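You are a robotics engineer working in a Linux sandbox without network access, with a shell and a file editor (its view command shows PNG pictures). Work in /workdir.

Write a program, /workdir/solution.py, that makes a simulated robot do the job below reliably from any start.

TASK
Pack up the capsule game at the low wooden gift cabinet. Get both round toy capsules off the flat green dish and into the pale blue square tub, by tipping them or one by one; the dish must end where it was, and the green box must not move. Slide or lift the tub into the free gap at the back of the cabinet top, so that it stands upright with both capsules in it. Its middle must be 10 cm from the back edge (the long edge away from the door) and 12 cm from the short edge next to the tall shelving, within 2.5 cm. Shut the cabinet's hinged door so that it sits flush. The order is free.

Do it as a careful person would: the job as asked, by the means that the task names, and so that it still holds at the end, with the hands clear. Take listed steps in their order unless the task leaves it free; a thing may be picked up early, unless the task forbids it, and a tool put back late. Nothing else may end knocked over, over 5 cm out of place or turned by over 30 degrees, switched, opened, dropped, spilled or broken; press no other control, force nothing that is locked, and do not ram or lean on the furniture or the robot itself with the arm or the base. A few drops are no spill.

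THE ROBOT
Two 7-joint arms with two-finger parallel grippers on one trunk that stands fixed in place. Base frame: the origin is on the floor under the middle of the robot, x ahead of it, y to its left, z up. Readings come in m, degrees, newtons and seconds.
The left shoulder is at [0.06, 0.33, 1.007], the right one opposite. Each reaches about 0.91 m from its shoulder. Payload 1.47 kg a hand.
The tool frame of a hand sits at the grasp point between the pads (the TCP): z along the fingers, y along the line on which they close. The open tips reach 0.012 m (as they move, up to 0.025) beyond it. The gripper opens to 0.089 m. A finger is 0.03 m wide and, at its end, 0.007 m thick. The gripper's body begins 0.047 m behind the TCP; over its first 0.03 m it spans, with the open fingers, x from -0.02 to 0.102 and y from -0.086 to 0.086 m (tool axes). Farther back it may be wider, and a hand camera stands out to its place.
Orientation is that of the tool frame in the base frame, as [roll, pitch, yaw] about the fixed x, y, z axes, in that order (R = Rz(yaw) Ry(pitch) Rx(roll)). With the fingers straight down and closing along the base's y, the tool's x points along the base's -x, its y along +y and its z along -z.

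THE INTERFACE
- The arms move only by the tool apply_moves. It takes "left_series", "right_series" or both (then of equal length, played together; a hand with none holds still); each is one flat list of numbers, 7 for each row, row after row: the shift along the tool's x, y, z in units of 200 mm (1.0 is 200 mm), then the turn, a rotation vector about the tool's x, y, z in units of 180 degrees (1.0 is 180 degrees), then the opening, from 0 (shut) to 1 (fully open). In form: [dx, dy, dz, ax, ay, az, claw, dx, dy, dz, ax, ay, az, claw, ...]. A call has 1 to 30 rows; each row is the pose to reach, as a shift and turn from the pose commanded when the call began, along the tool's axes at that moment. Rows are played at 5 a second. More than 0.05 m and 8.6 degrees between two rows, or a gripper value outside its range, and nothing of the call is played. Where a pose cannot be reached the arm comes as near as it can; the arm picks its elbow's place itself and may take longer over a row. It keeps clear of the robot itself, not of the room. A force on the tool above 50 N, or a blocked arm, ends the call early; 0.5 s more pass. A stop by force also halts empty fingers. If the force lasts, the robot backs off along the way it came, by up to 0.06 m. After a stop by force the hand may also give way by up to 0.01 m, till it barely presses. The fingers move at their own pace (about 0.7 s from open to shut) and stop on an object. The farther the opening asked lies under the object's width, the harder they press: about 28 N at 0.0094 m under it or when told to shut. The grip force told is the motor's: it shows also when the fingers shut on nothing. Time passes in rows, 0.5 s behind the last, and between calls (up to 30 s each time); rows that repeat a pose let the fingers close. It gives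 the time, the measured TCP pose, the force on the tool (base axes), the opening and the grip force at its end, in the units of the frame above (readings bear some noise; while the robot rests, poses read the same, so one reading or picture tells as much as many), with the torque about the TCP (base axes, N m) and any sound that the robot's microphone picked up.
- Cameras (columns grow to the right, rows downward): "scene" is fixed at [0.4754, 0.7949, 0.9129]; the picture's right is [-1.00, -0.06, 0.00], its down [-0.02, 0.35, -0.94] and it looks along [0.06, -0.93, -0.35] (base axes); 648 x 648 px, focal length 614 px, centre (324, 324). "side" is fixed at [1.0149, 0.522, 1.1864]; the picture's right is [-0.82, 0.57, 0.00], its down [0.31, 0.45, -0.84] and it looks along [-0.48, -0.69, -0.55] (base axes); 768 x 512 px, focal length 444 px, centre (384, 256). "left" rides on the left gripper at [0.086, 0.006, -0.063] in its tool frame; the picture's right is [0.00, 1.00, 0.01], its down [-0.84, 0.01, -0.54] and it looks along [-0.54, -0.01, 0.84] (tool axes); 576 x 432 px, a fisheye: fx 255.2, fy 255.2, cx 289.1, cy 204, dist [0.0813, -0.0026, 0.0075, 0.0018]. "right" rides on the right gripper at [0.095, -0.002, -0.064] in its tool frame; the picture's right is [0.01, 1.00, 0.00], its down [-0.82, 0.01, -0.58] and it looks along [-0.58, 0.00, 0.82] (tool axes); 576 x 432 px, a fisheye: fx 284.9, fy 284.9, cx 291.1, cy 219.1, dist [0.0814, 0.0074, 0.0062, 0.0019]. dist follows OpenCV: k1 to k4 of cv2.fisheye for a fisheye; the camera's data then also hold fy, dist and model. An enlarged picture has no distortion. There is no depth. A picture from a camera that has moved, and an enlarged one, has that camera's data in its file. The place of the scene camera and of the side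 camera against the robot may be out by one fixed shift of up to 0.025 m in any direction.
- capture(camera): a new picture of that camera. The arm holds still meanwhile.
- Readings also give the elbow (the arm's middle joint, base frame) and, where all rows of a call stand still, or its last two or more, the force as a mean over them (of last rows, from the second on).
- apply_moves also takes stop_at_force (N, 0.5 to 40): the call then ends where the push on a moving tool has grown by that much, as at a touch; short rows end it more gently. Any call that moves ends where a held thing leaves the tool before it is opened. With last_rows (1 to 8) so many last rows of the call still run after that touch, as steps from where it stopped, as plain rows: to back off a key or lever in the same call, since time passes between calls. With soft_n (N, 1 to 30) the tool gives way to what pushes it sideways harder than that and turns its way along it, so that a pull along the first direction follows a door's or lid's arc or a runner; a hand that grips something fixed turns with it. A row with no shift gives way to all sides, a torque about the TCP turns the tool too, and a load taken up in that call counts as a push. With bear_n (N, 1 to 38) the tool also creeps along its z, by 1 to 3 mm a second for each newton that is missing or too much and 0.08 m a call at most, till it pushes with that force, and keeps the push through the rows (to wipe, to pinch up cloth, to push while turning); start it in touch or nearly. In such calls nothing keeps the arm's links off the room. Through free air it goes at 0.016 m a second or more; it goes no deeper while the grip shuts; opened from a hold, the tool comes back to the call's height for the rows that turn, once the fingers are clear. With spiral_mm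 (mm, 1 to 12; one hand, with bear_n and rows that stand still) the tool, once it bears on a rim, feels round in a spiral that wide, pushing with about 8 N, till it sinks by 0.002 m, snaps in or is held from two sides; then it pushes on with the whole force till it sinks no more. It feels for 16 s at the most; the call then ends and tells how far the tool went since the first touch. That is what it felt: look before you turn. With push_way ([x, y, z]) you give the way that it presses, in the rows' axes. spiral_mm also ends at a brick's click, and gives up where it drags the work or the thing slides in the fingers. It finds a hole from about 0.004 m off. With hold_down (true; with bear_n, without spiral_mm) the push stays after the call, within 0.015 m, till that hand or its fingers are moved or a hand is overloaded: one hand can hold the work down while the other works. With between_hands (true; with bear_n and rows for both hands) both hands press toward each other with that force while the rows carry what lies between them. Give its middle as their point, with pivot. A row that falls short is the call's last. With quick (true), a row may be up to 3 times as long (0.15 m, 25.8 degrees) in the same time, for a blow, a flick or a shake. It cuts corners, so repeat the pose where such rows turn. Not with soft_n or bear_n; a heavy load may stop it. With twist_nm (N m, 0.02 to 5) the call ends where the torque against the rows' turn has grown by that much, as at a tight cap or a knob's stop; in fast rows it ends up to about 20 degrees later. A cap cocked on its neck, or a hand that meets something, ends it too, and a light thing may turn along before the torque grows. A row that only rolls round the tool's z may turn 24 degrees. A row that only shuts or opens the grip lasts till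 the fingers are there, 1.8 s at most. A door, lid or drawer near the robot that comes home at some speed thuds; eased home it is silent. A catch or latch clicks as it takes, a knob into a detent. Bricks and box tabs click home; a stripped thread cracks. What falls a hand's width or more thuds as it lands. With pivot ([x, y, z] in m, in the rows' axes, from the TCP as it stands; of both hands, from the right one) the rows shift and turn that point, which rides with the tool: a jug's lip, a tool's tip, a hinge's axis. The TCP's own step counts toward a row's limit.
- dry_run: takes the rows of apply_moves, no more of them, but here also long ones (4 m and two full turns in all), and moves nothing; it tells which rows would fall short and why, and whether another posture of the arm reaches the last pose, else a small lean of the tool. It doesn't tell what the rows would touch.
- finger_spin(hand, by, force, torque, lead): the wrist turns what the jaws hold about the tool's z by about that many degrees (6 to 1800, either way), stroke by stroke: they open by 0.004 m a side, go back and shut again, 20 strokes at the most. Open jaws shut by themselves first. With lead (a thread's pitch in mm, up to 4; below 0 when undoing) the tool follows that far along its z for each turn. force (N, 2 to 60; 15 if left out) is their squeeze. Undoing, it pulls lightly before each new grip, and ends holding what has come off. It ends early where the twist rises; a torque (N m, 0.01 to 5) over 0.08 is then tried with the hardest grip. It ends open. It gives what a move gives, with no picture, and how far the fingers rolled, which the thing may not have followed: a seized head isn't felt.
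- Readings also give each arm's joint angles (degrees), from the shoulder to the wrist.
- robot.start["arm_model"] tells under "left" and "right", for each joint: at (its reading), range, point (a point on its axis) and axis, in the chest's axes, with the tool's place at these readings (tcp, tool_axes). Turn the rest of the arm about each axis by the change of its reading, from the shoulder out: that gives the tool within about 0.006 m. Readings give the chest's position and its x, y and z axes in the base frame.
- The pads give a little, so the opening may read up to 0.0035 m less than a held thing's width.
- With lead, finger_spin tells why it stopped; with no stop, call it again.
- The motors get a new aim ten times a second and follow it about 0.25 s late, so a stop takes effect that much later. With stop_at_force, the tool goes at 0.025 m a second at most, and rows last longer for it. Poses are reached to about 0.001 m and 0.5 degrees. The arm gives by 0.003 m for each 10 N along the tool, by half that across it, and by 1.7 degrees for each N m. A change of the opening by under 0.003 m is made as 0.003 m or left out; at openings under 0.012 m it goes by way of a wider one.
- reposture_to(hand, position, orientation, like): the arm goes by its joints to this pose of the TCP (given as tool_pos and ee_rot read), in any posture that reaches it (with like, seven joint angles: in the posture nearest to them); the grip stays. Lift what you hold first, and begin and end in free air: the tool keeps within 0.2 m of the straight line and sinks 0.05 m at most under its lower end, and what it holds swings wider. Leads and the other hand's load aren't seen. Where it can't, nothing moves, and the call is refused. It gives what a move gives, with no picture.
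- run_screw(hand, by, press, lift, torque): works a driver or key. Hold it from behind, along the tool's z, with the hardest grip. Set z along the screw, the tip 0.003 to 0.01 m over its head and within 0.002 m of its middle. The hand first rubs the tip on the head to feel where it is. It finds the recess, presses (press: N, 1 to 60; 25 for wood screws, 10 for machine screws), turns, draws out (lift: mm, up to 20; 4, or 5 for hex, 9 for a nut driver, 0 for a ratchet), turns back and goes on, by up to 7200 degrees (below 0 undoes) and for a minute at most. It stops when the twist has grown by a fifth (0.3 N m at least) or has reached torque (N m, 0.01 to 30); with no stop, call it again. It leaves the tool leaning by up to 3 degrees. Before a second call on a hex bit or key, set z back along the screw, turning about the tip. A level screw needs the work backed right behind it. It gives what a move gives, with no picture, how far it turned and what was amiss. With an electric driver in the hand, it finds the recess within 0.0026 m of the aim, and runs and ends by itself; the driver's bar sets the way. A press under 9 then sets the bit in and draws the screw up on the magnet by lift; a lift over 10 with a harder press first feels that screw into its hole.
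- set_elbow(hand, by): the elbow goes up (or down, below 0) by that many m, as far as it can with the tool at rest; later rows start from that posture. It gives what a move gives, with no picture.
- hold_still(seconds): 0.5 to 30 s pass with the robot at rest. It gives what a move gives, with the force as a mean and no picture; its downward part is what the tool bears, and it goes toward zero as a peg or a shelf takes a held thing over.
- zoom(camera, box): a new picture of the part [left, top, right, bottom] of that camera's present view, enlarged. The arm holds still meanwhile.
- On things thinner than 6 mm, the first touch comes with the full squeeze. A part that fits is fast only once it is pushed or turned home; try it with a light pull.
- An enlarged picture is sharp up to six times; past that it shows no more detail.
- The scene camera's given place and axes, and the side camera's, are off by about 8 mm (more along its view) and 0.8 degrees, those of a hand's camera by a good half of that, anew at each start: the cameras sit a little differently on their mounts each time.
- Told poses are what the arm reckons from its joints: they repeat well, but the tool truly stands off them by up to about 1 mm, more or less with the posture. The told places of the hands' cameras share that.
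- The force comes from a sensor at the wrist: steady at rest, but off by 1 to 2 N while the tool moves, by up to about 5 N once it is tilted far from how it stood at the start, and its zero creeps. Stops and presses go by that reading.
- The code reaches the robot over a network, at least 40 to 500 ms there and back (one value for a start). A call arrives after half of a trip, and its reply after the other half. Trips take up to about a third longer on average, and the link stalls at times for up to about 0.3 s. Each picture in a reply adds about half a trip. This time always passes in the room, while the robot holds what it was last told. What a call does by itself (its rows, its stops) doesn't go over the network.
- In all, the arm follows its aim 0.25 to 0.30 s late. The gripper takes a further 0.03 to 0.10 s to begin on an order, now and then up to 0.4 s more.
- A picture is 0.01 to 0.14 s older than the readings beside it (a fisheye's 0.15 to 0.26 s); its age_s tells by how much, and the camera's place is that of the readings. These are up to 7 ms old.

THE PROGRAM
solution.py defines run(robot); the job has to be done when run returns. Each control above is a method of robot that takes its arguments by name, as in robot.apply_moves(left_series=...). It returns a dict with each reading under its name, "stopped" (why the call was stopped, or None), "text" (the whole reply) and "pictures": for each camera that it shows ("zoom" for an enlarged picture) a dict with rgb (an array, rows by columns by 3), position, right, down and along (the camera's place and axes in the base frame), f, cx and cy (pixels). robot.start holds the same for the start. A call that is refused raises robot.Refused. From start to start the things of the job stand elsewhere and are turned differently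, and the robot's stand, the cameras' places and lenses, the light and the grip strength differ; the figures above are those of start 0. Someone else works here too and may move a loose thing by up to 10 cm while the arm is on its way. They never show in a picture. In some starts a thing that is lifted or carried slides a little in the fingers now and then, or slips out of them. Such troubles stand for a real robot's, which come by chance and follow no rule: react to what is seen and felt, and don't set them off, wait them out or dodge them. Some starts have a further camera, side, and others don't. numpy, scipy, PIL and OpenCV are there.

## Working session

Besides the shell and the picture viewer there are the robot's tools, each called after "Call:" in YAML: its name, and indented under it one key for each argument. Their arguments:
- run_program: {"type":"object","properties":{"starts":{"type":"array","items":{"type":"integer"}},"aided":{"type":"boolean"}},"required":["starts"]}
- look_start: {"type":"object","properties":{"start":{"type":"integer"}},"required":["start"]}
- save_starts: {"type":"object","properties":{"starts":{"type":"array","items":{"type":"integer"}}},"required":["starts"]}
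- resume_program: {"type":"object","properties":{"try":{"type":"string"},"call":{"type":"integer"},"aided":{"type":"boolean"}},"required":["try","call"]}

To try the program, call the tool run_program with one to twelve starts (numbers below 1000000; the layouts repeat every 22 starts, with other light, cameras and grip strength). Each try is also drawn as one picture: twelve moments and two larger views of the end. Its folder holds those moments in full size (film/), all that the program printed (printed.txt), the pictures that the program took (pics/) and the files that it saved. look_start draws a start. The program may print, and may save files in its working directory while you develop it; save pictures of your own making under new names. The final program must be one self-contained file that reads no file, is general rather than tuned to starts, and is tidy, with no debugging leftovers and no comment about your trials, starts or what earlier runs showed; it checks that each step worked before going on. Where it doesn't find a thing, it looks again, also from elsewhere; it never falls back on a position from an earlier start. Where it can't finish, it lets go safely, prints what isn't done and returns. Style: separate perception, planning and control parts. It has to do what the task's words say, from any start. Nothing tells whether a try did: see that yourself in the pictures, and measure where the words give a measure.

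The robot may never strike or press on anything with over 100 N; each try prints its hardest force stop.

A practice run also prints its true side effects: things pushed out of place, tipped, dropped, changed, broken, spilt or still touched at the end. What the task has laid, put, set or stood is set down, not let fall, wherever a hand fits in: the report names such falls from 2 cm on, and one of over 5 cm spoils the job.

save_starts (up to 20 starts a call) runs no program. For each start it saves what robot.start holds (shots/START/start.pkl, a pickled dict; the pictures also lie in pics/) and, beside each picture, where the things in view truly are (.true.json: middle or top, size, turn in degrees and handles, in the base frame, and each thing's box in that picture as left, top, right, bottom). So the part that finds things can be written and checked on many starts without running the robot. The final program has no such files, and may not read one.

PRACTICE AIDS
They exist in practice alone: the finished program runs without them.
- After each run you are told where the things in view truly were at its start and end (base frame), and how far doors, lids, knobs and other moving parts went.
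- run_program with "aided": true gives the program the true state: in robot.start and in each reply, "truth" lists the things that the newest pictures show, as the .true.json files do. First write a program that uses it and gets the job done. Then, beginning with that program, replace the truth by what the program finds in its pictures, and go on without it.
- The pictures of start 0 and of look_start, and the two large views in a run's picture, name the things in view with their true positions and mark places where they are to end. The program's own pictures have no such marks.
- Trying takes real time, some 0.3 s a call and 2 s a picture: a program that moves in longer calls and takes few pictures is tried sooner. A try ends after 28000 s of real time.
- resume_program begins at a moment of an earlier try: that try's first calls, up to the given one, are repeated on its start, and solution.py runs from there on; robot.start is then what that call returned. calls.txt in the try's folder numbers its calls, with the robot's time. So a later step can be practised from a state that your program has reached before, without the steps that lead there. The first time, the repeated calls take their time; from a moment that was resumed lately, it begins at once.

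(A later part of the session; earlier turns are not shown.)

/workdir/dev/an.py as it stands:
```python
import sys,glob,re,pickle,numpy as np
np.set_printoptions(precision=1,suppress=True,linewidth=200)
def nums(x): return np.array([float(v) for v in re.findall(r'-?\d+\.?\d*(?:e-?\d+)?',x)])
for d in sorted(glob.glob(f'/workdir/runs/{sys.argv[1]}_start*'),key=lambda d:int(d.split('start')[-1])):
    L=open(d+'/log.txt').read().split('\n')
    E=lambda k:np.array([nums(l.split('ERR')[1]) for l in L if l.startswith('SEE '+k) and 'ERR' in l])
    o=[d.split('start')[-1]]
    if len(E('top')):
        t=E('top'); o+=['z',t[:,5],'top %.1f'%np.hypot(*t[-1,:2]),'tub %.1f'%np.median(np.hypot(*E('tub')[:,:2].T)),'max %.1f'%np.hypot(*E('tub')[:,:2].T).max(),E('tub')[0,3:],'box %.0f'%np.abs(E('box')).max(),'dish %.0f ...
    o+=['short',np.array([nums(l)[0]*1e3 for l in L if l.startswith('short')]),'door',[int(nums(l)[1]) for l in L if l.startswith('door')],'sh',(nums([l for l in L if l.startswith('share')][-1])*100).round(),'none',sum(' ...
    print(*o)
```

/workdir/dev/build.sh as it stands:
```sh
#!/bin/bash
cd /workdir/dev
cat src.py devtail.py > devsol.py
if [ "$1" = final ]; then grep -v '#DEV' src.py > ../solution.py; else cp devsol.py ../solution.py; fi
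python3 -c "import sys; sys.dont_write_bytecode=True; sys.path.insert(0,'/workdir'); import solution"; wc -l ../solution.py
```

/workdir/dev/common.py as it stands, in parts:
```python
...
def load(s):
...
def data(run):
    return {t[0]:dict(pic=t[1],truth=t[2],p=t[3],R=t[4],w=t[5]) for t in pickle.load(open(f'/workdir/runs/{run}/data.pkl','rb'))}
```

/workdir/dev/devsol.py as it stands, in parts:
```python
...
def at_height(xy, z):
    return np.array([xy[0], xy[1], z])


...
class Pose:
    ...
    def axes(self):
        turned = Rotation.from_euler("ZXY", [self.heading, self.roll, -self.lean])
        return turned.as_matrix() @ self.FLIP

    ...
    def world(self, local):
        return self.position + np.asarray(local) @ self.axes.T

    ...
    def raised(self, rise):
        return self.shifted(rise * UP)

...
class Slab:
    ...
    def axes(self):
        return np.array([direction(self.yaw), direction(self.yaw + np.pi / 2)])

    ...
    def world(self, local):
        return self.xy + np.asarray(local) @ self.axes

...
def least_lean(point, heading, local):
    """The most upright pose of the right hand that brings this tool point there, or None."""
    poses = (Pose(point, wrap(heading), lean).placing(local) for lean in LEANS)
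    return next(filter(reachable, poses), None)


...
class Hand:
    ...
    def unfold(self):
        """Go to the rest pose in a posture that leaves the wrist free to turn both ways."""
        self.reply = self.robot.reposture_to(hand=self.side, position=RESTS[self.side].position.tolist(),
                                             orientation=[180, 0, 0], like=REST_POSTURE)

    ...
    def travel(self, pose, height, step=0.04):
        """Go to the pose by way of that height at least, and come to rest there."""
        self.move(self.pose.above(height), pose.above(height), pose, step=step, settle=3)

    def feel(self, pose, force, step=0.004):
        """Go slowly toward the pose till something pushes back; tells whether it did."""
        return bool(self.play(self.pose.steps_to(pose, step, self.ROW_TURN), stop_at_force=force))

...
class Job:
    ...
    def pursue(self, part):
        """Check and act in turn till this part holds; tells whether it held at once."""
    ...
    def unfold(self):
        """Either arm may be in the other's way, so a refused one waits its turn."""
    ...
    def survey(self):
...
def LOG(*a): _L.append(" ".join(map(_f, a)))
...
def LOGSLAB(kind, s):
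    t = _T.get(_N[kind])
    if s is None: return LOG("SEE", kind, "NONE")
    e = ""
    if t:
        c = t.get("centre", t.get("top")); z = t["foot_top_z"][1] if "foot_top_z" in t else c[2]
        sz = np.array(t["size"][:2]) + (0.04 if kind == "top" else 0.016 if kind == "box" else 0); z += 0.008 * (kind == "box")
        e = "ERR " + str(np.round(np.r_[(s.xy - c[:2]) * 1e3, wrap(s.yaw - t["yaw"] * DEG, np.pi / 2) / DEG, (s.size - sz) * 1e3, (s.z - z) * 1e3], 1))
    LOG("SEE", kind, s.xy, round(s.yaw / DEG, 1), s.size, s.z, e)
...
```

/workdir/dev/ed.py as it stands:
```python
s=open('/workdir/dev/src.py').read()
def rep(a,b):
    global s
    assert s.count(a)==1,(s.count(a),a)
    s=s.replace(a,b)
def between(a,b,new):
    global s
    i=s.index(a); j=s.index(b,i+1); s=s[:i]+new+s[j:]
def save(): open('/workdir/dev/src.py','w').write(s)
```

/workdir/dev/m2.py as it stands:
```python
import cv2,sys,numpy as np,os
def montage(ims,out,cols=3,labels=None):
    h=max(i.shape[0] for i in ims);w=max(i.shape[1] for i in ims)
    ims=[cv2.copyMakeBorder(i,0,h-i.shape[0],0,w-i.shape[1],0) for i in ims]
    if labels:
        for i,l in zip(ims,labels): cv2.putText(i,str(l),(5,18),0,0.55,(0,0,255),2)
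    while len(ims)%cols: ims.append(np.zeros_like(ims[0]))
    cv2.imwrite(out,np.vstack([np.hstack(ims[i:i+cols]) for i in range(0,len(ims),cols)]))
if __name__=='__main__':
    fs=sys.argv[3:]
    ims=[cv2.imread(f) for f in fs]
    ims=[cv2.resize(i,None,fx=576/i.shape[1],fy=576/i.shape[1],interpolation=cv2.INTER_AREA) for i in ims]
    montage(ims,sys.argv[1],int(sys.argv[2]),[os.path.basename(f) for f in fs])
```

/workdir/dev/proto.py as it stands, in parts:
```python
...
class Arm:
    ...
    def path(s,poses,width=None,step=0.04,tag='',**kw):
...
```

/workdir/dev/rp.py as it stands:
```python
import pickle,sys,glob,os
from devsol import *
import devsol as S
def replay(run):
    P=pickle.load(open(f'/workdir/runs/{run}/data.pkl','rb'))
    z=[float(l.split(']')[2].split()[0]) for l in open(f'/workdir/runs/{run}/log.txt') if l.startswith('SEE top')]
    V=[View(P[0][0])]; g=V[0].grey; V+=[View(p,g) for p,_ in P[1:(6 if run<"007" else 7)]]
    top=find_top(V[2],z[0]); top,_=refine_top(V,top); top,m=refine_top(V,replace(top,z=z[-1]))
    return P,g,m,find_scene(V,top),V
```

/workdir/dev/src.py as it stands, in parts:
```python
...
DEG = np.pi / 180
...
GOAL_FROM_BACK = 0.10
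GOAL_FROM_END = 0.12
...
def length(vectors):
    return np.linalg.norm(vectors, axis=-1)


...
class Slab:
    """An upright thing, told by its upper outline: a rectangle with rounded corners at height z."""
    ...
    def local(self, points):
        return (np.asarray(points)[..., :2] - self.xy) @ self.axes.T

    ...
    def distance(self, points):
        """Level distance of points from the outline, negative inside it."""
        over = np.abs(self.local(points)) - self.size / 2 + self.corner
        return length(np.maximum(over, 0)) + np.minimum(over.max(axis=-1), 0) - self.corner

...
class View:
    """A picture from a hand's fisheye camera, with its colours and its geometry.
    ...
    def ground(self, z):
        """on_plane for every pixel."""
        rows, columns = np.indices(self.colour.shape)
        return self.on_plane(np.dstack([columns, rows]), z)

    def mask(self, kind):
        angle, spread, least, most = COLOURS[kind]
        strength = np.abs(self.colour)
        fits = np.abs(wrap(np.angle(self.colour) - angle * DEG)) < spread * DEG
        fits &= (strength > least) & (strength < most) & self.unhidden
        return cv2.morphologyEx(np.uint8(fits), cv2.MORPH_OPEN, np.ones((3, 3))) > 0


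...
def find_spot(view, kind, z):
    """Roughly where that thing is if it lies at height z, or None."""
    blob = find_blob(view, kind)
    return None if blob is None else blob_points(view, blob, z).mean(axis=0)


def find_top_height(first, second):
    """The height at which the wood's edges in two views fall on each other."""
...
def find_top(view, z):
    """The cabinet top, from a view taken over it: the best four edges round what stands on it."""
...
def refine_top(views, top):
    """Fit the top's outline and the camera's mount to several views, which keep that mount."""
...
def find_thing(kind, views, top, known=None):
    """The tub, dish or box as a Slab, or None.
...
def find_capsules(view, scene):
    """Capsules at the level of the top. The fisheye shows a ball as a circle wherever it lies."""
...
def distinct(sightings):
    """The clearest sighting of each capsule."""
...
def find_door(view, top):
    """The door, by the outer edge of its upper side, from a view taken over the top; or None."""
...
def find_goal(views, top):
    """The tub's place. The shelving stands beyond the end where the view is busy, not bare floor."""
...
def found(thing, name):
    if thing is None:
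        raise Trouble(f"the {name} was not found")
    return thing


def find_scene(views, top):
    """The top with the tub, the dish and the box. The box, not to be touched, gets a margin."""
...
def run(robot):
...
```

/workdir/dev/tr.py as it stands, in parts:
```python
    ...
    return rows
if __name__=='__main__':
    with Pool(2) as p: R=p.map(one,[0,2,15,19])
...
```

```bash
cd /workdir/dev && cat > meas.py <<'E'
import sys,numpy as np
for l in sys.stdin:
    s,tx,ty,cx,cy,a=map(float,l.split()); a=np.radians(a); d=np.array([tx-cx,ty-cy])
    u,v=d@[np.cos(a),np.sin(a)],d@[-np.sin(a),np.cos(a)]
    print('%d: end %.1f back %.1f err %.1f;'%(s,30-100*u,16-100*v,100*np.hypot(u-.18,v-.06)),end=' ')
E
python3 meas.py <<'E'
200 .705 -.521 .793 -.353 -137
201 .75 -.467 .822 -.293 -131
202 .73 -.558 .803 -.387 -131
203 .777 -.44 .846 -.265 -130
205 .727 -.543 .809 -.375 -135
206 .722 -.476 .802 -.305 -134
207 .764 -.573 .836 -.398 -131
208 .721 -.474 .799 -.301 -132
209 .749 -.428 .816 -.253 -130
213 .804 -.533 .866 -.356 -128
214 .775 -.474 .841 -.295 -130
E
echo; python3 an.py 007; grep -h -i -E "heard" ../runs/00[567]*/log.txt | sed 's/.*heard/heard/' | sort | uniq -c; python3 - <<'E'
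import glob,re,numpy as np
Q={'r':[],'l':[]};M=[];W=[]
for f in glob.glob('/workdir/runs/00[567]*/log.txt'):
    for l in open(f):
        if l.startswith('  '):
            b=[np.array(x.split(),float) for x in re.findall(r'\[([^\]]*)\]',l)[:5]]
            Q[l.split()[1]].append(b[4])
            if 'stop_at' not in l: M.append((np.linalg.norm(b[2]),np.linalg.norm(b[3]),f[14:26],l[:110]))
            w,g=map(float,l.split(' w ')[1].split()[:2])
            if g>8 and w>0.0005: W.append(w)
for k in Q: print(k,np.min(Q[k],0),np.max(Q[k],0))
print(*sorted(M)[-2:],sep='\n'); print(*sorted(M,key=lambda m:m[1])[-2:],sep='\n')
W=np.array(W); print(W[W<0.02].min(),W[W<0.02].max(),W[W>0.02].min(),W.max())
E
cat > variant.py <<'E'


# ---- practice variant: awkward states for the recovery paths ----
_plan_place, _set, _work, _n = plan_place, Job.set_in_tub, Job.work, [0]
def plan_place(scene, held):
    p = _plan_place(scene, held)
    if not scene.packed:
        p = least_lean(at_height(scene.tub.xy, p.world(held)[2]), p.heading, held)
    return p
def _set2(self, held):
    _n[0] += 1
    if _n[0] == 1:
        top = self.scene.top
        p = least_lean(at_height(top.world([0.04, 0.0]), top.z + 0.024), top.yaw + np.pi / 2, held)
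        self.hand.travel(p.raised(0.03), self.height); self.hand.feel(p.raised(-0.003), 3, 0.003)
    else:
        _set(self, held)
Job.set_in_tub = _set2
def _work2(self):
    self.unfold(); self.survey()
    goal = self.scene.goal
    self.scene.goal = goal + 0.02 * self.scene.top.axes[1] + 0.02 * self.scene.top.axes[0]
    for part in list(self.parts)[:2]: self.pursue(part)
    self.scene.goal = goal
    for _ in range(self.ROUNDS):
        if all([self.pursue(part) for part in self.parts]): return
Job.work = _work2
E
cat devsol.py variant.py > ../solution.py
```

```text
200: end 12.1 back 9.7 err 0.3; 201: end 12.1 back 10.0 err 0.1; 202: end 12.3 back 10.3 err 0.4; 203: end 12.2 back 10.0 err 0.2; 205: end 12.3 back 9.9 err 0.3; 206: end 12.1 back 9.9 err 0.2; 207: end 12.1 back 10.0 err 0.1; 208: end 11.9 back 10.2 err 0.2; 209: end 12.3 back 9.9 err 0.3; 213: end 12.2 back 10.0 err 0.2; 214: end 12.0 back 9.5 err 0.5; 
200 short [0.  0.2] door [152, 191, 334, 386] sh [ 3. 17.] none 0
201 short [0.1 0.5] door [186, 173, 321, 371] sh [ 5. 17.] none 0
202 short [-0.9  0.6] door [170, 148, 319, 366] sh [ 7. 20.] none 0
203 short [0.9 1.2] door [201, 167, 315, 329] sh [ 6. 20.] none 0
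205 short [0.1 1.2] door [187, 155, 330, 337] sh [ 3. 19.] none 0
206 short [-0.4  0.3] door [167, 187, 329, 343] sh [ 4. 22.] none 0
207 short [-0.4  0. ] door [184, 156, 315, 363] sh [ 5. 20.] none 0
208 short [-0.4  0.5] door [196, 166, 311, 354] sh [ 7. 21.] none 0
209 short [-0.4  0.6] door [162, 165, 311, 347] sh [ 8. 17.] none 0
213 short [ 1.1 -0.3] door [196, 172, 346, 400] sh [ 3. 18.] none 0
214 short [0.2 0.3] door [205, 180, 342, 388] sh [ 6. 16.] none 0
     26 heard: click
r [ -80.  -38. -151.   48. -102.  -39.  -86.] [123.  85.  54. 163. 121.  83. 113.]
l [-16. -19. -46.  80. -16.   4. -20.] [ 64.  64.  10. 136.  20.  62.  55.]
(np.float64(3.818376618407356), np.float64(0.5099019513592785), '007_start205', '  198.8 l 30 [ 0.403 -0.046  0.594] [-0. -0.  0.] miss [-1.2  1.5 -3.3] F [ 0.1  0.3 -0.4] w 0.0 22.9 q [ 52. ')
(np.float64(3.9648455203198023), np.float64(0.223606797749979), '006_start110', '  213.5 r 30 [ 0.368 -0.545  0.603] [-52.  16.   0.] miss [ 2.2 -0.8 -3.2] F [-0.1 -0.2  0. ] w 0.0 21.5 q [  ')
(np.float64(0.43588989435406733), np.float64(2.947880594596735), '007_start206', '  73.5 r 22 [ 0.679 -0.522  0.696] [-44.   0.   7.] miss [ 0.3 -0.3  0.1] F [0.6 0.7 2.8] w 0.0029 25.1 q [ -1')
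(np.float64(0.9), np.float64(3.0626785662227105), '006_start108', '  37.0 r 1 [ 0.678 -0.598  0.652] [-24.   0.  -0.] miss [ 0.1 -0.4  0.8] F [-0.9 -0.4  2.9] w 0.0096 0.1 q [-1')
0.0026 0.0029 0.044 0.0477
```

Call:
run_program:
  starts: [0,2,9,15]
  aided: true

```text
start 0: the program ran to its end; ended at 286 s after 138 calls; force stops 0; side effects: none; picture: runs/008_start0/film.png
truly, at the start (base frame, m): toy capsule middle [0.397, -0.741, 0.65], turned -112.0 degrees; ice tub middle [0.57, -0.63, 0.657], turned -50.0 degrees; toy capsule middle [0.462, -0.708, 0.65], turned 128.0 degrees; gift cabinet top top [0.68, -0.651, 0.622], turned -142.0 degrees; gift cabinet door middle [0.627, -0.081, 0.318], turned to 93.9 degrees (shut 0.0, open 105.0); takings dish middle [0.435, -0.73, 0.632], turned -142.0 degrees
truly, at the end (base frame, m): toy capsule middle [0.585, -0.826, 0.65], turned -119.0 degrees; ice tub middle [0.577, -0.81, 0.657], turned -52.0 degrees; toy capsule middle [0.561, -0.788, 0.65], turned 61.0 degrees; gift cabinet top top [0.68, -0.651, 0.622], turned -142.0 degrees; gift cabinet door middle [0.573, -0.518, 0.318], turned to -0.0 degrees (shut 0.0, open 105.0); matcha wafers box middle [0.747, -0.521, 0.682], turned -141.0 degrees
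truly, parts that move: gift cabinet door turns from 0 (shut) to 105 (open) degrees: 93.9 at the start, -0 to 93.9 on the way, -0 at the end
Setback: the fingers met something on their way to the tub's wall.
Done.

start 2: the program ran to its end; ended at 283 s after 127 calls; force stops 0; side effects: none; picture: runs/008_start2/film.png
truly, at the start (base frame, m): toy capsule middle [0.603, -0.409, 0.651], turned 133.0 degrees; ice tub middle [0.793, -0.285, 0.659], turned -58.0 degrees; toy capsule middle [0.654, -0.361, 0.651], turned 133.0 degrees; gift cabinet top top [0.793, -0.354, 0.624], turned -137.0 degrees; gift cabinet door middle [0.717, 0.229, 0.319], turned to 100.0 degrees (shut 0.0, open 105.0); bath salts pouch middle [0.568, -0.93, 0.874], turned -149.0 degrees; tissues box middle [0.528, -0.967, 1.084], turned -136.0 degrees; tissues box middle [0.528, -0.967, 1.144], turned -136.0 degrees; bath salts pouch middle [0.471, -1.061, 0.874], turned -120.0 degrees; bath salts pouch middle [0.324, -1.115, 0.874], turned -137.0 degrees
truly, at the end (base frame, m): toy capsule middle [0.714, -0.54, 0.651], turned 50.0 degrees; ice tub middle [0.704, -0.52, 0.659], turned -47.0 degrees; toy capsule middle [0.688, -0.501, 0.651], turned 7.0 degrees; gift cabinet top top [0.793, -0.354, 0.624], turned -137.0 degrees; gift cabinet door middle [0.675, -0.231, 0.319], turned to -0.0 degrees (shut 0.0, open 105.0); takings dish middle [0.628, -0.385, 0.634], turned -137.0 degrees
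truly, parts that move: gift cabinet door turns from 0 (shut) to 105 (open) degrees: 100 at the start, -0 to 100 on the way, -0 at the end
Done.

start 9: the program ran to its end; ended at 303 s after 142 calls; force stops 0; side effects: none; picture: runs/008_start9/film.png
truly, at the start (base frame, m): toy capsule middle [0.653, -0.472, 0.653], turned 139.0 degrees; ice tub middle [0.823, -0.314, 0.66], turned -122.0 degrees; toy capsule middle [0.701, -0.412, 0.653], turned 102.0 degrees; gift cabinet top top [0.836, -0.398, 0.625], turned -131.0 degrees; gift cabinet door middle [0.66, 0.133, 0.32], turned to 89.2 degrees (shut 0.0, open 105.0); takings dish middle [0.676, -0.446, 0.635], turned -131.0 degrees
truly, at the end (base frame, m): toy capsule middle [0.745, -0.555, 0.651], turned 31.0 degrees; ice tub middle [0.764, -0.57, 0.66], turned -130.0 degrees; toy capsule middle [0.784, -0.586, 0.653], turned 75.0 degrees; gift cabinet top top [0.836, -0.398, 0.625], turned -131.0 degrees; gift cabinet door middle [0.706, -0.288, 0.32], turned to -0.0 degrees (shut 0.0, open 105.0); takings dish middle [0.676, -0.446, 0.635], turned -131.0 degrees
truly, parts that move: gift cabinet door turns from 0 (shut) to 105 (open) degrees: 89.2 at the start, -0 to 89.2 on the way, -0 at the end
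Setback: the fingers missed their place on the tub's wall.
Done.

start 15: the program ran to its end; ended at 291 s after 127 calls; force stops 0; side effects: none; picture: runs/008_start15/film.png
truly, at the start (base frame, m): toy capsule middle [0.617, -0.505, 0.646], turned -101.0 degrees; ice tub middle [0.798, -0.334, 0.654], turned 135.0 degrees; toy capsule middle [0.686, -0.461, 0.646], turned 162.0 degrees; gift cabinet top top [0.866, -0.356, 0.619], turned -128.0 degrees; gift cabinet door middle [0.668, 0.168, 0.314], turned to 89.7 degrees (shut 0.0, open 105.0); takings dish middle [0.654, -0.481, 0.629], turned -128.0 degrees
truly, at the end (base frame, m): toy capsule middle [0.782, -0.509, 0.644], turned -146.0 degrees; ice tub middle [0.803, -0.533, 0.654], turned 142.0 degrees; toy capsule middle [0.828, -0.551, 0.645], turned 98.0 degrees; gift cabinet top top [0.866, -0.356, 0.619], turned -128.0 degrees; gift cabinet door middle [0.731, -0.252, 0.314], turned to -0.0 degrees (shut 0.0, open 105.0); takings dish middle [0.654, -0.481, 0.629], turned -128.0 degrees
truly, parts that move: gift cabinet door turns from 0 (shut) to 105 (open) degrees: 89.7 at the start, -0 to 89.7 on the way, -0 at the end
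Done.
```

```bash
cd /workdir/dev && ./build.sh && python3 an.py 008 | sed -E 's/ +/ /g'; for s in 0 9; do grep -B3 SETBACK ../runs/008_start$s/log.txt | sed -E 's/ +/ /g' | cut -c1-140; done; for s in 0 2 9 15; do grep -E "^(SEE cap)" ../runs/008_start$s/log.txt | sed -E 's/ +/ /g; s/SEE cap \[[^]]*\] [0-9.]+//; s/ERR.*//' | tr -d '\n'; echo; done; cat > rmin.py <<'E'
import glob,sys
# least roundness of the best sighting of each capsule in each inspection
import numpy as np,re
out=[]
for f in glob.glob(f'/workdir/runs/{sys.argv[1]}*/log.txt'):
    cur=[];pic=0
    for l in open(f):
        if l.startswith('PIC'): cur=[]; pic=l.split()[1]
        if l.startswith('SEE cap'): cur.append((np.array(re.search(r'\[([^\]]*)',l)[1].split(),float),float(l.split(']')[1].split()[1])))
        if l.startswith('goal') and cur:
            cl=[]
            for c,r in sorted(cur,key=lambda x:-x[1]):
                if all(np.linalg.norm(c-d)>0.03 for d,_ in cl): cl.append((c,r))
            out.append((cl[-1][1],len(cl),f[14:-8],pic))
print(len(out),sorted(out)[:8],[o for o in out if o[1]!=2])
E
python3 rmin.py '00[5678]'
```

```text
1284 ../solution.py
0 z [-18. -18. -1.1] top 1.4 tub 1.3 max 3.9 [-1.5 -1.2 -0.3] box 0 dish 2 cap 6.7 short [0.3 4. ] door [187, 153, 332, 380] sh [ 1. 14.] none 0
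2 z [ 1. 1. -0.] top 1.0 tub 1.9 max 3.3 [-0.7 -1.5 0.3] box 2 dish 2 cap 7.2 short [-0.5 4.5] door [172, 212, 333, 377] sh [ 5. 21.] none 0
9 z [ 3. 3. -1.2] top 2.5 tub 1.6 max 4.5 [-1.7 -2.3 -0.8] box 2 dish 3 cap 8.6 short [-0.7 35.1 1.7] door [183, 211, 333, 383] sh [ 4. 18.] none 0
15 z [ 6. 6. -0.5] top 0.5 tub 1.0 max 3.5 [-1.4 -2.1 0. ] box 3 dish 1 cap 3.4 short [0.9 4.9] door [204, 199, 310, 361] sh [ 7. 20.] none 0
PIC 9 93.9 cpu 4
SEE tub [ 0.569 -0.629] 130.8 [0.129 0.129] 0.6917 ERR [-1.1 1.2 0.8 -1.5 -1.2 -0.3]
 57.7 r 15 [ 0.522 -0.669 0.712] [-49. 6. 7.] miss [ 0.4 0.5 23.7] F [-0.1 -0.1 0.6] w 0.04 0.0 q [-10. 44. -29. 107. 48. 34. -22.] {'stop_a
SETBACK the fingers met something on their way to the tub's wall
SEE tub [ 0.822 -0.313] 58.2 [0.128 0.128] 0.6942 ERR [-1.3 0.9 0.2 -1.7 -2.3 -0.8]
 63.5 r 15 [ 0.79 -0.365 0.691] [-31. 30. 7.] miss [ 0.2 0.5 -0.7] F [-1.9 -1.3 0.2] w 0.04 0.0 q [ 19. 66. -24. 81. 34. 10. 15.] {'stop_at_
 64.7 r 1 [ 0.79 -0.365 0.691] [-31. 30. 7.] miss [-0.2 -0.2 0.9] F [-1.9 -1.3 0.1] w 0.0 22.4 q [ 19. 66. -24. 81. 34. 10. 15.] 
SETBACK the fingers missed their place on the tub's wall
 0.94  0.88  0.96  0.85  0.87  0.81  0.95  0.84  0.95  0.86  0.96  0.85  0.93  0.75  0.84  0.8  0.86  0.78  0.81  0.9  0.8  0.8  0.77  0.74  0.87  0.83  0.88  0.83  0.69  0.64  0.87  0.84  0.71  0.64 
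 0.94  0.86  0.96  0.8  0.84  0.81  0.95  0.83  0.92  0.74  0.83  0.8  0.84  0.76  0.77  0.89  0.79  0.76  0.72  0.71  0.86  0.81  0.87  0.83  0.67  0.65  0.86  0.82  0.68  0.63 
 0.93  0.83  0.94  0.76  0.93  0.75  0.94  0.77  0.93  0.78  0.96  0.75  0.94  0.79  0.93  0.96  0.73  0.94  0.77  0.94  0.87  0.73  0.82  0.91  0.9  0.62  0.92  0.91  0.72  0.62  0.91  0.9  0.72  0.62 
 0.96  0.7  0.97  0.9  0.96  0.84  0.97  0.9  0.95  0.65  0.87  0.76  0.91  0.83  0.87  0.91  0.76  0.83  0.86  0.92  0.89  0.88  0.92  0.9  0.89  0.91  0.89  0.89 
169 [(0.72, 2, '006_start105', '19'), (0.72, 2, '006_start109', '15'), (0.73, 2, '006_start100', '7'), (0.73, 2, '008_start9', '19'), (0.73, 2, '008_start9', '23'), (0.74, 2, '006_start105', '28'), (0.75, 2, '006_start111', '19'), (0.76, 2, '006_start105', '23')] []
```

```bash
cd /workdir/dev && python3 - <<'E'
from rp import *
from m2 import montage
P,g,m,sc,V=replay('007_start209'); ims=[]; top=sc.top
for (p,_),view in list(zip(P,V))[1:]:
    im=np.ascontiguousarray(p['rgb'][...,::-1])
    along, back = np.moveaxis(top.local(view.ground(top.z)), 2, 0)
    slope = np.hypot(*np.gradient(view.logs[..., 1]))
    clear = cv2.erode(np.uint8(view.unhidden), np.ones((9, 9))) > 0
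    beyond=np.abs(along)-0.3; reg=clear & (beyond > 0.15) & (beyond < 0.6) & (np.abs(back) < 0.3)
    im[reg,0]=255; im[reg&(slope>0.04)]=(0,0,255); ims.append(im)
montage(ims,'a.png',3)
E
```

```text
(no output)
```

View /workdir/dev/a.png

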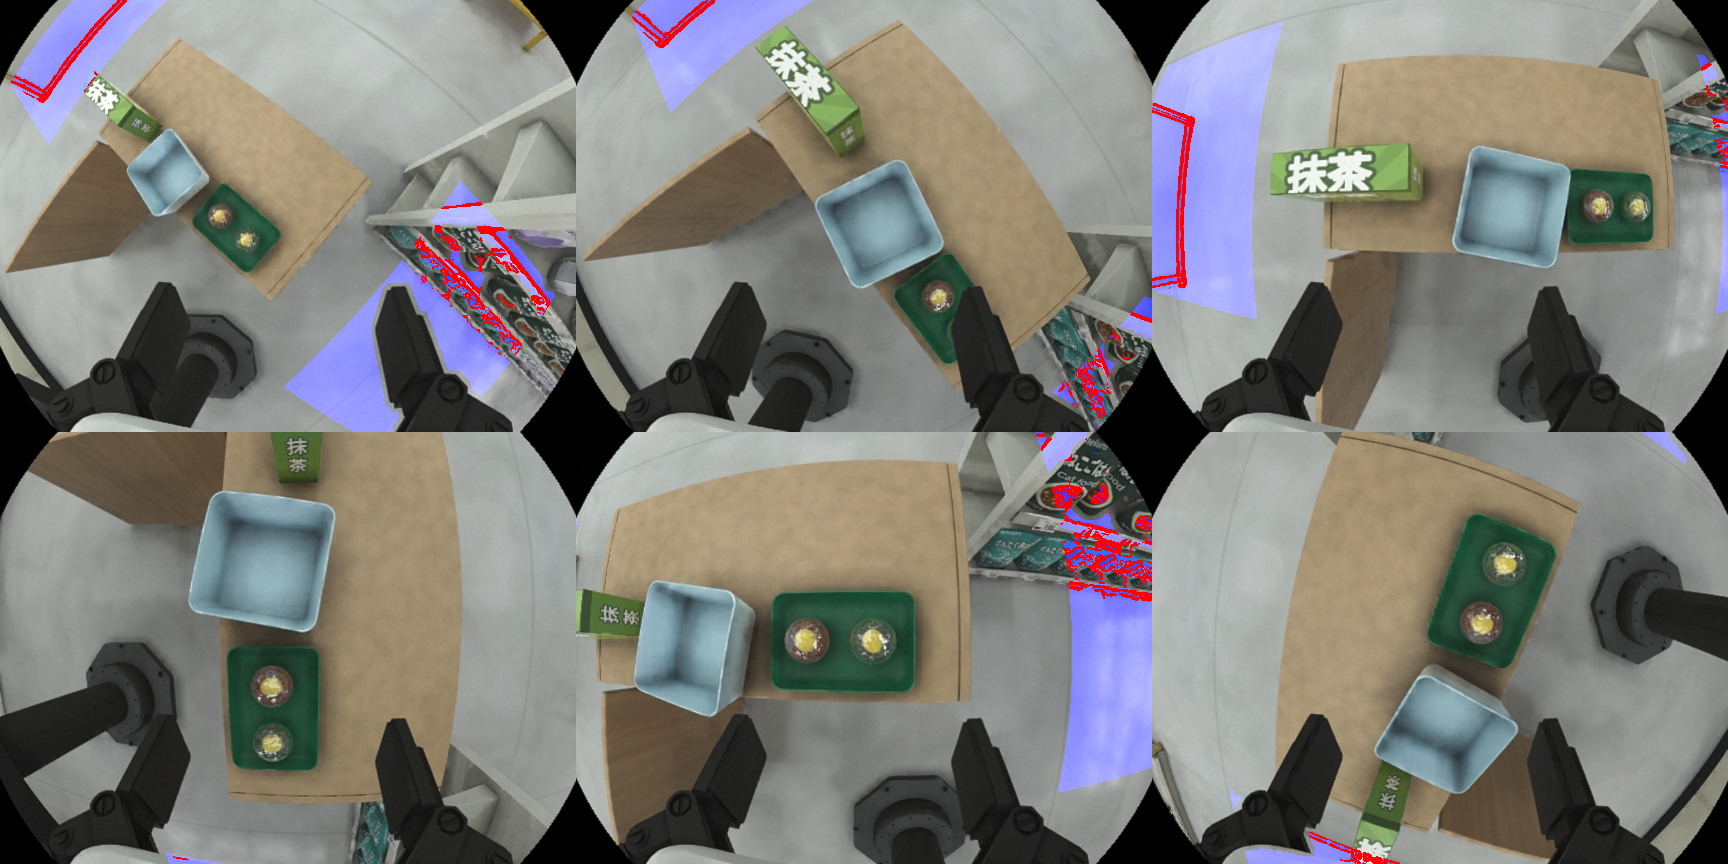

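```bash
cd /workdir/dev && cat > t6.py <<'E'
from rp import *
from multiprocessing import Pool
def one(run):
    P,g,m,sc,V=replay(run); top=sc.top; B={-1:[],1:[]}
    for view in V:
        along, back = np.moveaxis(top.local(view.ground(top.z)), 2, 0)
        sharp = np.hypot(*np.gradient(view.logs[..., 1]))>0.035
        busy = cv2.blur(np.float32(sharp),(31,31))>0.55
        seen = (np.abs(back)<0.4)&(sc.box.distance(view.ground(sc.box.z))>0.01)
        for e in B:
            b=e*along-0.3; B[e].append(busy[seen&(b>0.1)&(b<0.6)])
    return tuple(round(float(np.concatenate(B[e]).mean()*100),1) for e in (-1,1))
if __name__=='__main__':
    with Pool(2) as p: print(p.map(one,[os.path.basename(d) for d in sorted(glob.glob('/workdir/runs/00[5678]*'))]))
E
OMP_NUM_THREADS=1 python3 t6.py
```

```text
[(0.4, 27.1), (0.0, 30.4), (1.0, 23.0), (4.1, 35.3), (0.6, 33.1), (0.6, 29.9), (0.9, 32.3), (0.8, 26.6), (0.4, 23.8), (0.1, 24.2), (1.7, 36.9), (0.8, 32.1), (0.6, 30.2), (0.4, 35.0), (0.3, 29.9), (0.4, 27.8), (0.9, 31.0), (0.6, 28.8), (0.1, 27.1), (0.9, 26.6), (1.3, 27.5), (3.2, 26.7), (2.0, 28.4), (0.8, 26.9), (2.3, 27.8), (0.5, 23.0), (0.5, 26.4), (0.9, 29.5), (1.6, 22.0), (1.3, 32.1)]
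```

```bash
cd /workdir/dev && python3 - <<'E'
from ed import *
between('def find_goal','def found','''def find_goal(views, top):
    """The tub's place. The shelving stands beyond the end where goods make the view busy."""
    busyness = {-1: [[False]], 1: [[False]]}
    for view in views:
        along, back = np.moveaxis(top.local(view.ground(top.z)), 2, 0)
        sharp = np.hypot(*np.gradient(view.logs[..., 1])) > 0.035
        busy = cv2.blur(np.float32(sharp), (31, 31)) > 0.55
        for end, samples in busyness.items():
            beyond = end * along - top.size[0] / 2
            samples.append(busy[(beyond > 0.12) & (beyond < 0.6) & (np.abs(back) < 0.4)])
    LOG("share", *[np.concatenate(busyness[e]).mean() for e in (-1, 1)])  #DEV
    end = max(busyness, key=lambda side: np.concatenate(busyness[side]).mean())
    return top.world((top.size / 2 - [GOAL_FROM_END, GOAL_FROM_BACK]) * [end, 1])


''')
save()
E
./build.sh; cat > t7.py <<'E'
from rp import *
from multiprocessing import Pool
import traceback
def sat(k): return lambda x: x.mean(2,keepdims=True)+k*(x-x.mean(2,keepdims=True))
rng=np.random.default_rng(0)
F={'none':lambda x:x,'sat.7':sat(.7),'sat1.4':sat(1.4),'dark':lambda x:x*.55,'bright':lambda x:x*1.3,'blur':lambda x:cv2.GaussianBlur(x,(0,0),1.1),'noise':lambda x:x+rng.normal(0,6,x.shape)}
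def one(run):
    P=pickle.load(open(f'/workdir/runs/{run}/data.pkl','rb')); n=6 if run<'007' else 7; out=[]
    for name,f in F.items():
        pic=lambda i: dict(P[i][0],rgb=np.uint8(np.clip(f(np.float32(P[i][0]['rgb'])),0,255)))
        T=lambda i,k:[t for t in P[i][1] if t['name']==k]
        try:
            V=[View(pic(0))]; g=V[0].grey; V+=[View(pic(i),g) for i in range(1,n)]
            tt=T(2,'gift cabinet top')[0]; tz=tt['top'][2]
            z=found(find_top_height(*V[:2]),'z'); assert abs(z-tz)<0.03,'z'
            spot=next(s for s in (find_spot(v,k,z+.04) for k in ('tub','dish') for v in V[:2]) if s is not None); assert length(spot-T(2,'ice tub')[0]['centre'][:2])<0.04,'spot'
            top=found(find_top(V[2],z),'top'); top,_=refine_top(V,top); find_scene(V,top); top,m=refine_top(V,replace(top,z=tz)); sc=find_scene(V,top)
            goal=Slab(np.array(tt['top'][:2]),tt['yaw']*DEG,0,0).world([.18,.06]); assert length(goal-sc.goal)<0.008,'goal %.3f'%length(goal-sc.goal)
            assert abs(sc.tub.z-tz-.07)<0.008 and np.abs(sc.tub.size-.13).max()<0.008,f'tubshape {sc.tub.z-tz:.3f} {sc.tub.size}'
            for i in (n,len(P)-3):
                a,b=View(pic(i),g,m),View(pic(i+1),g,m)
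                t=found(find_thing('tub',[a],top,sc.tub if i==n else replace(sc.tub,xy=sc.goal)),'tub2'); e=length(t.xy-T(i,'ice tub')[0]['centre'][:2]); assert e<0.007,'tub %.3f'%e
                found(find_thing('dish',[b],top,sc.dish),'dish2')
                cs=distinct(find_capsules(b if i==n else a,sc)); assert len(cs)==2,'caps%d'%i
                e=max(min(length(c.centre-t['centre']) for t in T(i+(i==n),'toy capsule')) for c in cs); assert e<0.007,'cap %.3f'%e
            assert found(find_door(View(pic(len(P)-1),g,m),top),'door').angle<1.2*DEG,'door'
        except (Trouble,AssertionError) as e: out.append(f'{name}: {e}')
        except Exception: out.append(name+traceback.format_exc()[-300:])
    v=View(P[n][0],View(P[0][0]).grey); t=T(n,'ice tub')[0]; ins=length(v.ground(t['foot_top_z'][1])[...,:2]-t['centre'][:2])<0.06; c=v.colour[ins]; w=v.colour[v.mask('wood')]
    return run[9:],'tub %.2f %.2f a%.0f max%d wood %.2f a%.0f'%(*np.percentile(abs(c),[5,95]),np.angle(c.mean())/DEG%360,np.percentile(P[n][0]['rgb'][ins],99),np.median(abs(w)),np.angle(w.mean())/DEG),*out
if __name__=='__main__':
    with Pool(2) as p:
        for r in p.imap(one,[os.path.basename(d) for d in sorted(glob.glob(f'/workdir/runs/{sys.argv[1]}*'))]): print(*r,sep=' | ',flush=True)
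E
time OMP_NUM_THREADS=1 python3 t7.py '00[56]'
```

```text
1283 ../solution.py
0 | tub 0.15 0.24 a152 max185 wood 0.25 a-46
15 | tub 0.16 0.22 a162 max253 wood 0.23 a-59 | bright: tubshape 0.074 [0.124 0.121]
2 | tub 0.18 0.25 a145 max215 wood 0.23 a-55 | noise: caps6
100 | tub 0.17 0.23 a152 max196 wood 0.25 a-59 | noise: caps6
101 | tub 0.16 0.21 a160 max199 wood 0.26 a-62
102 | tub 0.15 0.19 a158 max198 wood 0.24 a-45
103 | tub 0.16 0.22 a154 max174 wood 0.26 a-61
104 | tub 0.15 0.22 a148 max201 wood 0.22 a-46
105 | tub 0.16 0.20 a155 max207 wood 0.25 a-63 | noise: caps27
106 | tub 0.15 0.23 a159 max226 wood 0.26 a-59
107 | tub 0.18 0.24 a158 max193 wood 0.26 a-50 | sat1.4: goal 0.009
108 | tub 0.19 0.26 a170 max214 wood 0.28 a-58 | noise: caps6
109 | tub 0.16 0.23 a162 max195 wood 0.21 a-49 | noise: caps23
110 | tub 0.15 0.22 a157 max203 wood 0.23 a-48
111 | tub 0.14 0.22 a156 max243 wood 0.23 a-47
real	3m0.091s
user	5m35.108s
sys	0m3.611s
```

```bash
cd /workdir/dev && cat > t8.py <<'E'
from rp import *
from multiprocessing import Pool
def mk(sl,sc_,w,eps):
    def edge_field(view):
        bl=lambda x,s: cv2.GaussianBlur(np.float32(x),(0,0),s) if s else x
        channels = (bl(view.logs[..., 1],sl), w * bl(view.colour.real,sc_), w * bl(view.colour.imag,sc_))
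        slopes = [right + 1j * down for down, right in map(np.gradient, channels)]
        energy = sum(np.abs(slope) ** 2 for slope in slopes)
        return np.complex64(sum(slope ** 2 for slope in slopes) / (energy + eps ** 2))
    return edge_field
OPT=[(0,0,2,.03),(0,1,2,.03),(0,1,2,.02),(.7,1.2,3,.025)]
def one(run):
    P,g,m,sc,V=replay(run); n=len(V); rng=np.random.default_rng(0); R=np.zeros((2,len(OPT),3)); R[...,0]=1
    x=np.float32(P[0][0]['rgb']); nz=np.median(np.abs(x-cv2.GaussianBlur(x,(0,0),2))[50:250,100:450],axis=(0,1)).mean()*1.48
    for a,s in enumerate((0,5)):
        for i in (n+1,len(P)-3):
            v=View(dict(P[i][0],rgb=np.clip(P[i][0]['rgb']+rng.normal(0,s,x.shape),0,255)),g,m); T=[t['centre'] for t in P[i][1] if t['name']=='toy capsule']
            for k,o in enumerate(OPT):
                S.edge_field=mk(*o); cs=find_capsules(v,sc); ok=[c for c in cs if length(c.centre-T).min()<0.012]
                R[a,k,0]=min(R[a,k,0],min(c.roundness for c in ok) if len(ok)==2 else 0.5); R[a,k,1]+=len(cs)-len(ok); R[a,k,2]=max([R[a,k,2]]+[length((c.centre-T)[:,:2]).min()*1e3 for c in ok])
    return nz,R
if __name__=='__main__':
    with Pool(2) as p: X=p.map(one,[os.path.basename(d) for d in sorted(glob.glob('/workdir/runs/00[568]*'))])
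    print(np.round([x[0] for x in X],1)); R=np.array([x[1] for x in X]); print(R[:,0,0,0].round(2))
    for k,o in enumerate(OPT): print(o,'min',R[:,:,k,0].min(0),'mean',R[:,:,k,0].mean(0),'false',R[:,:,k,1].sum(0),'err',R[:,:,k,2].max(0))
E
OMP_NUM_THREADS=1 python3 t8.py
```

```text
[2.  2.  2.4 2.9 1.3 3.2 2.7 2.9 1.6 2.4 2.8 1.4 1.4 2.7 3.1 2.  2.  2.4 2.7]
[0.84 0.82 0.81 0.71 0.82 0.81 0.78 0.88 0.74 0.86 0.83 0.8  0.78 0.83 0.72 0.84 0.89 0.8  0.76]
(0, 0, 2, 0.03) min [0.706 0.5  ] mean [0.806 0.642] false [0. 0.] err [4.854 4.854]
(0, 1, 2, 0.03) min [0.737 0.641] mean [0.821 0.753] false [0. 0.] err [4.854 4.854]
(0, 1, 2, 0.02) min [0.782 0.678] mean [0.855 0.778] false [0. 0.] err [4.854 4.854]
(0.7, 1.2, 3, 0.025) min [0.789 0.643] mean [0.866 0.795] false [0. 0.] err [4.981 5.834]
```

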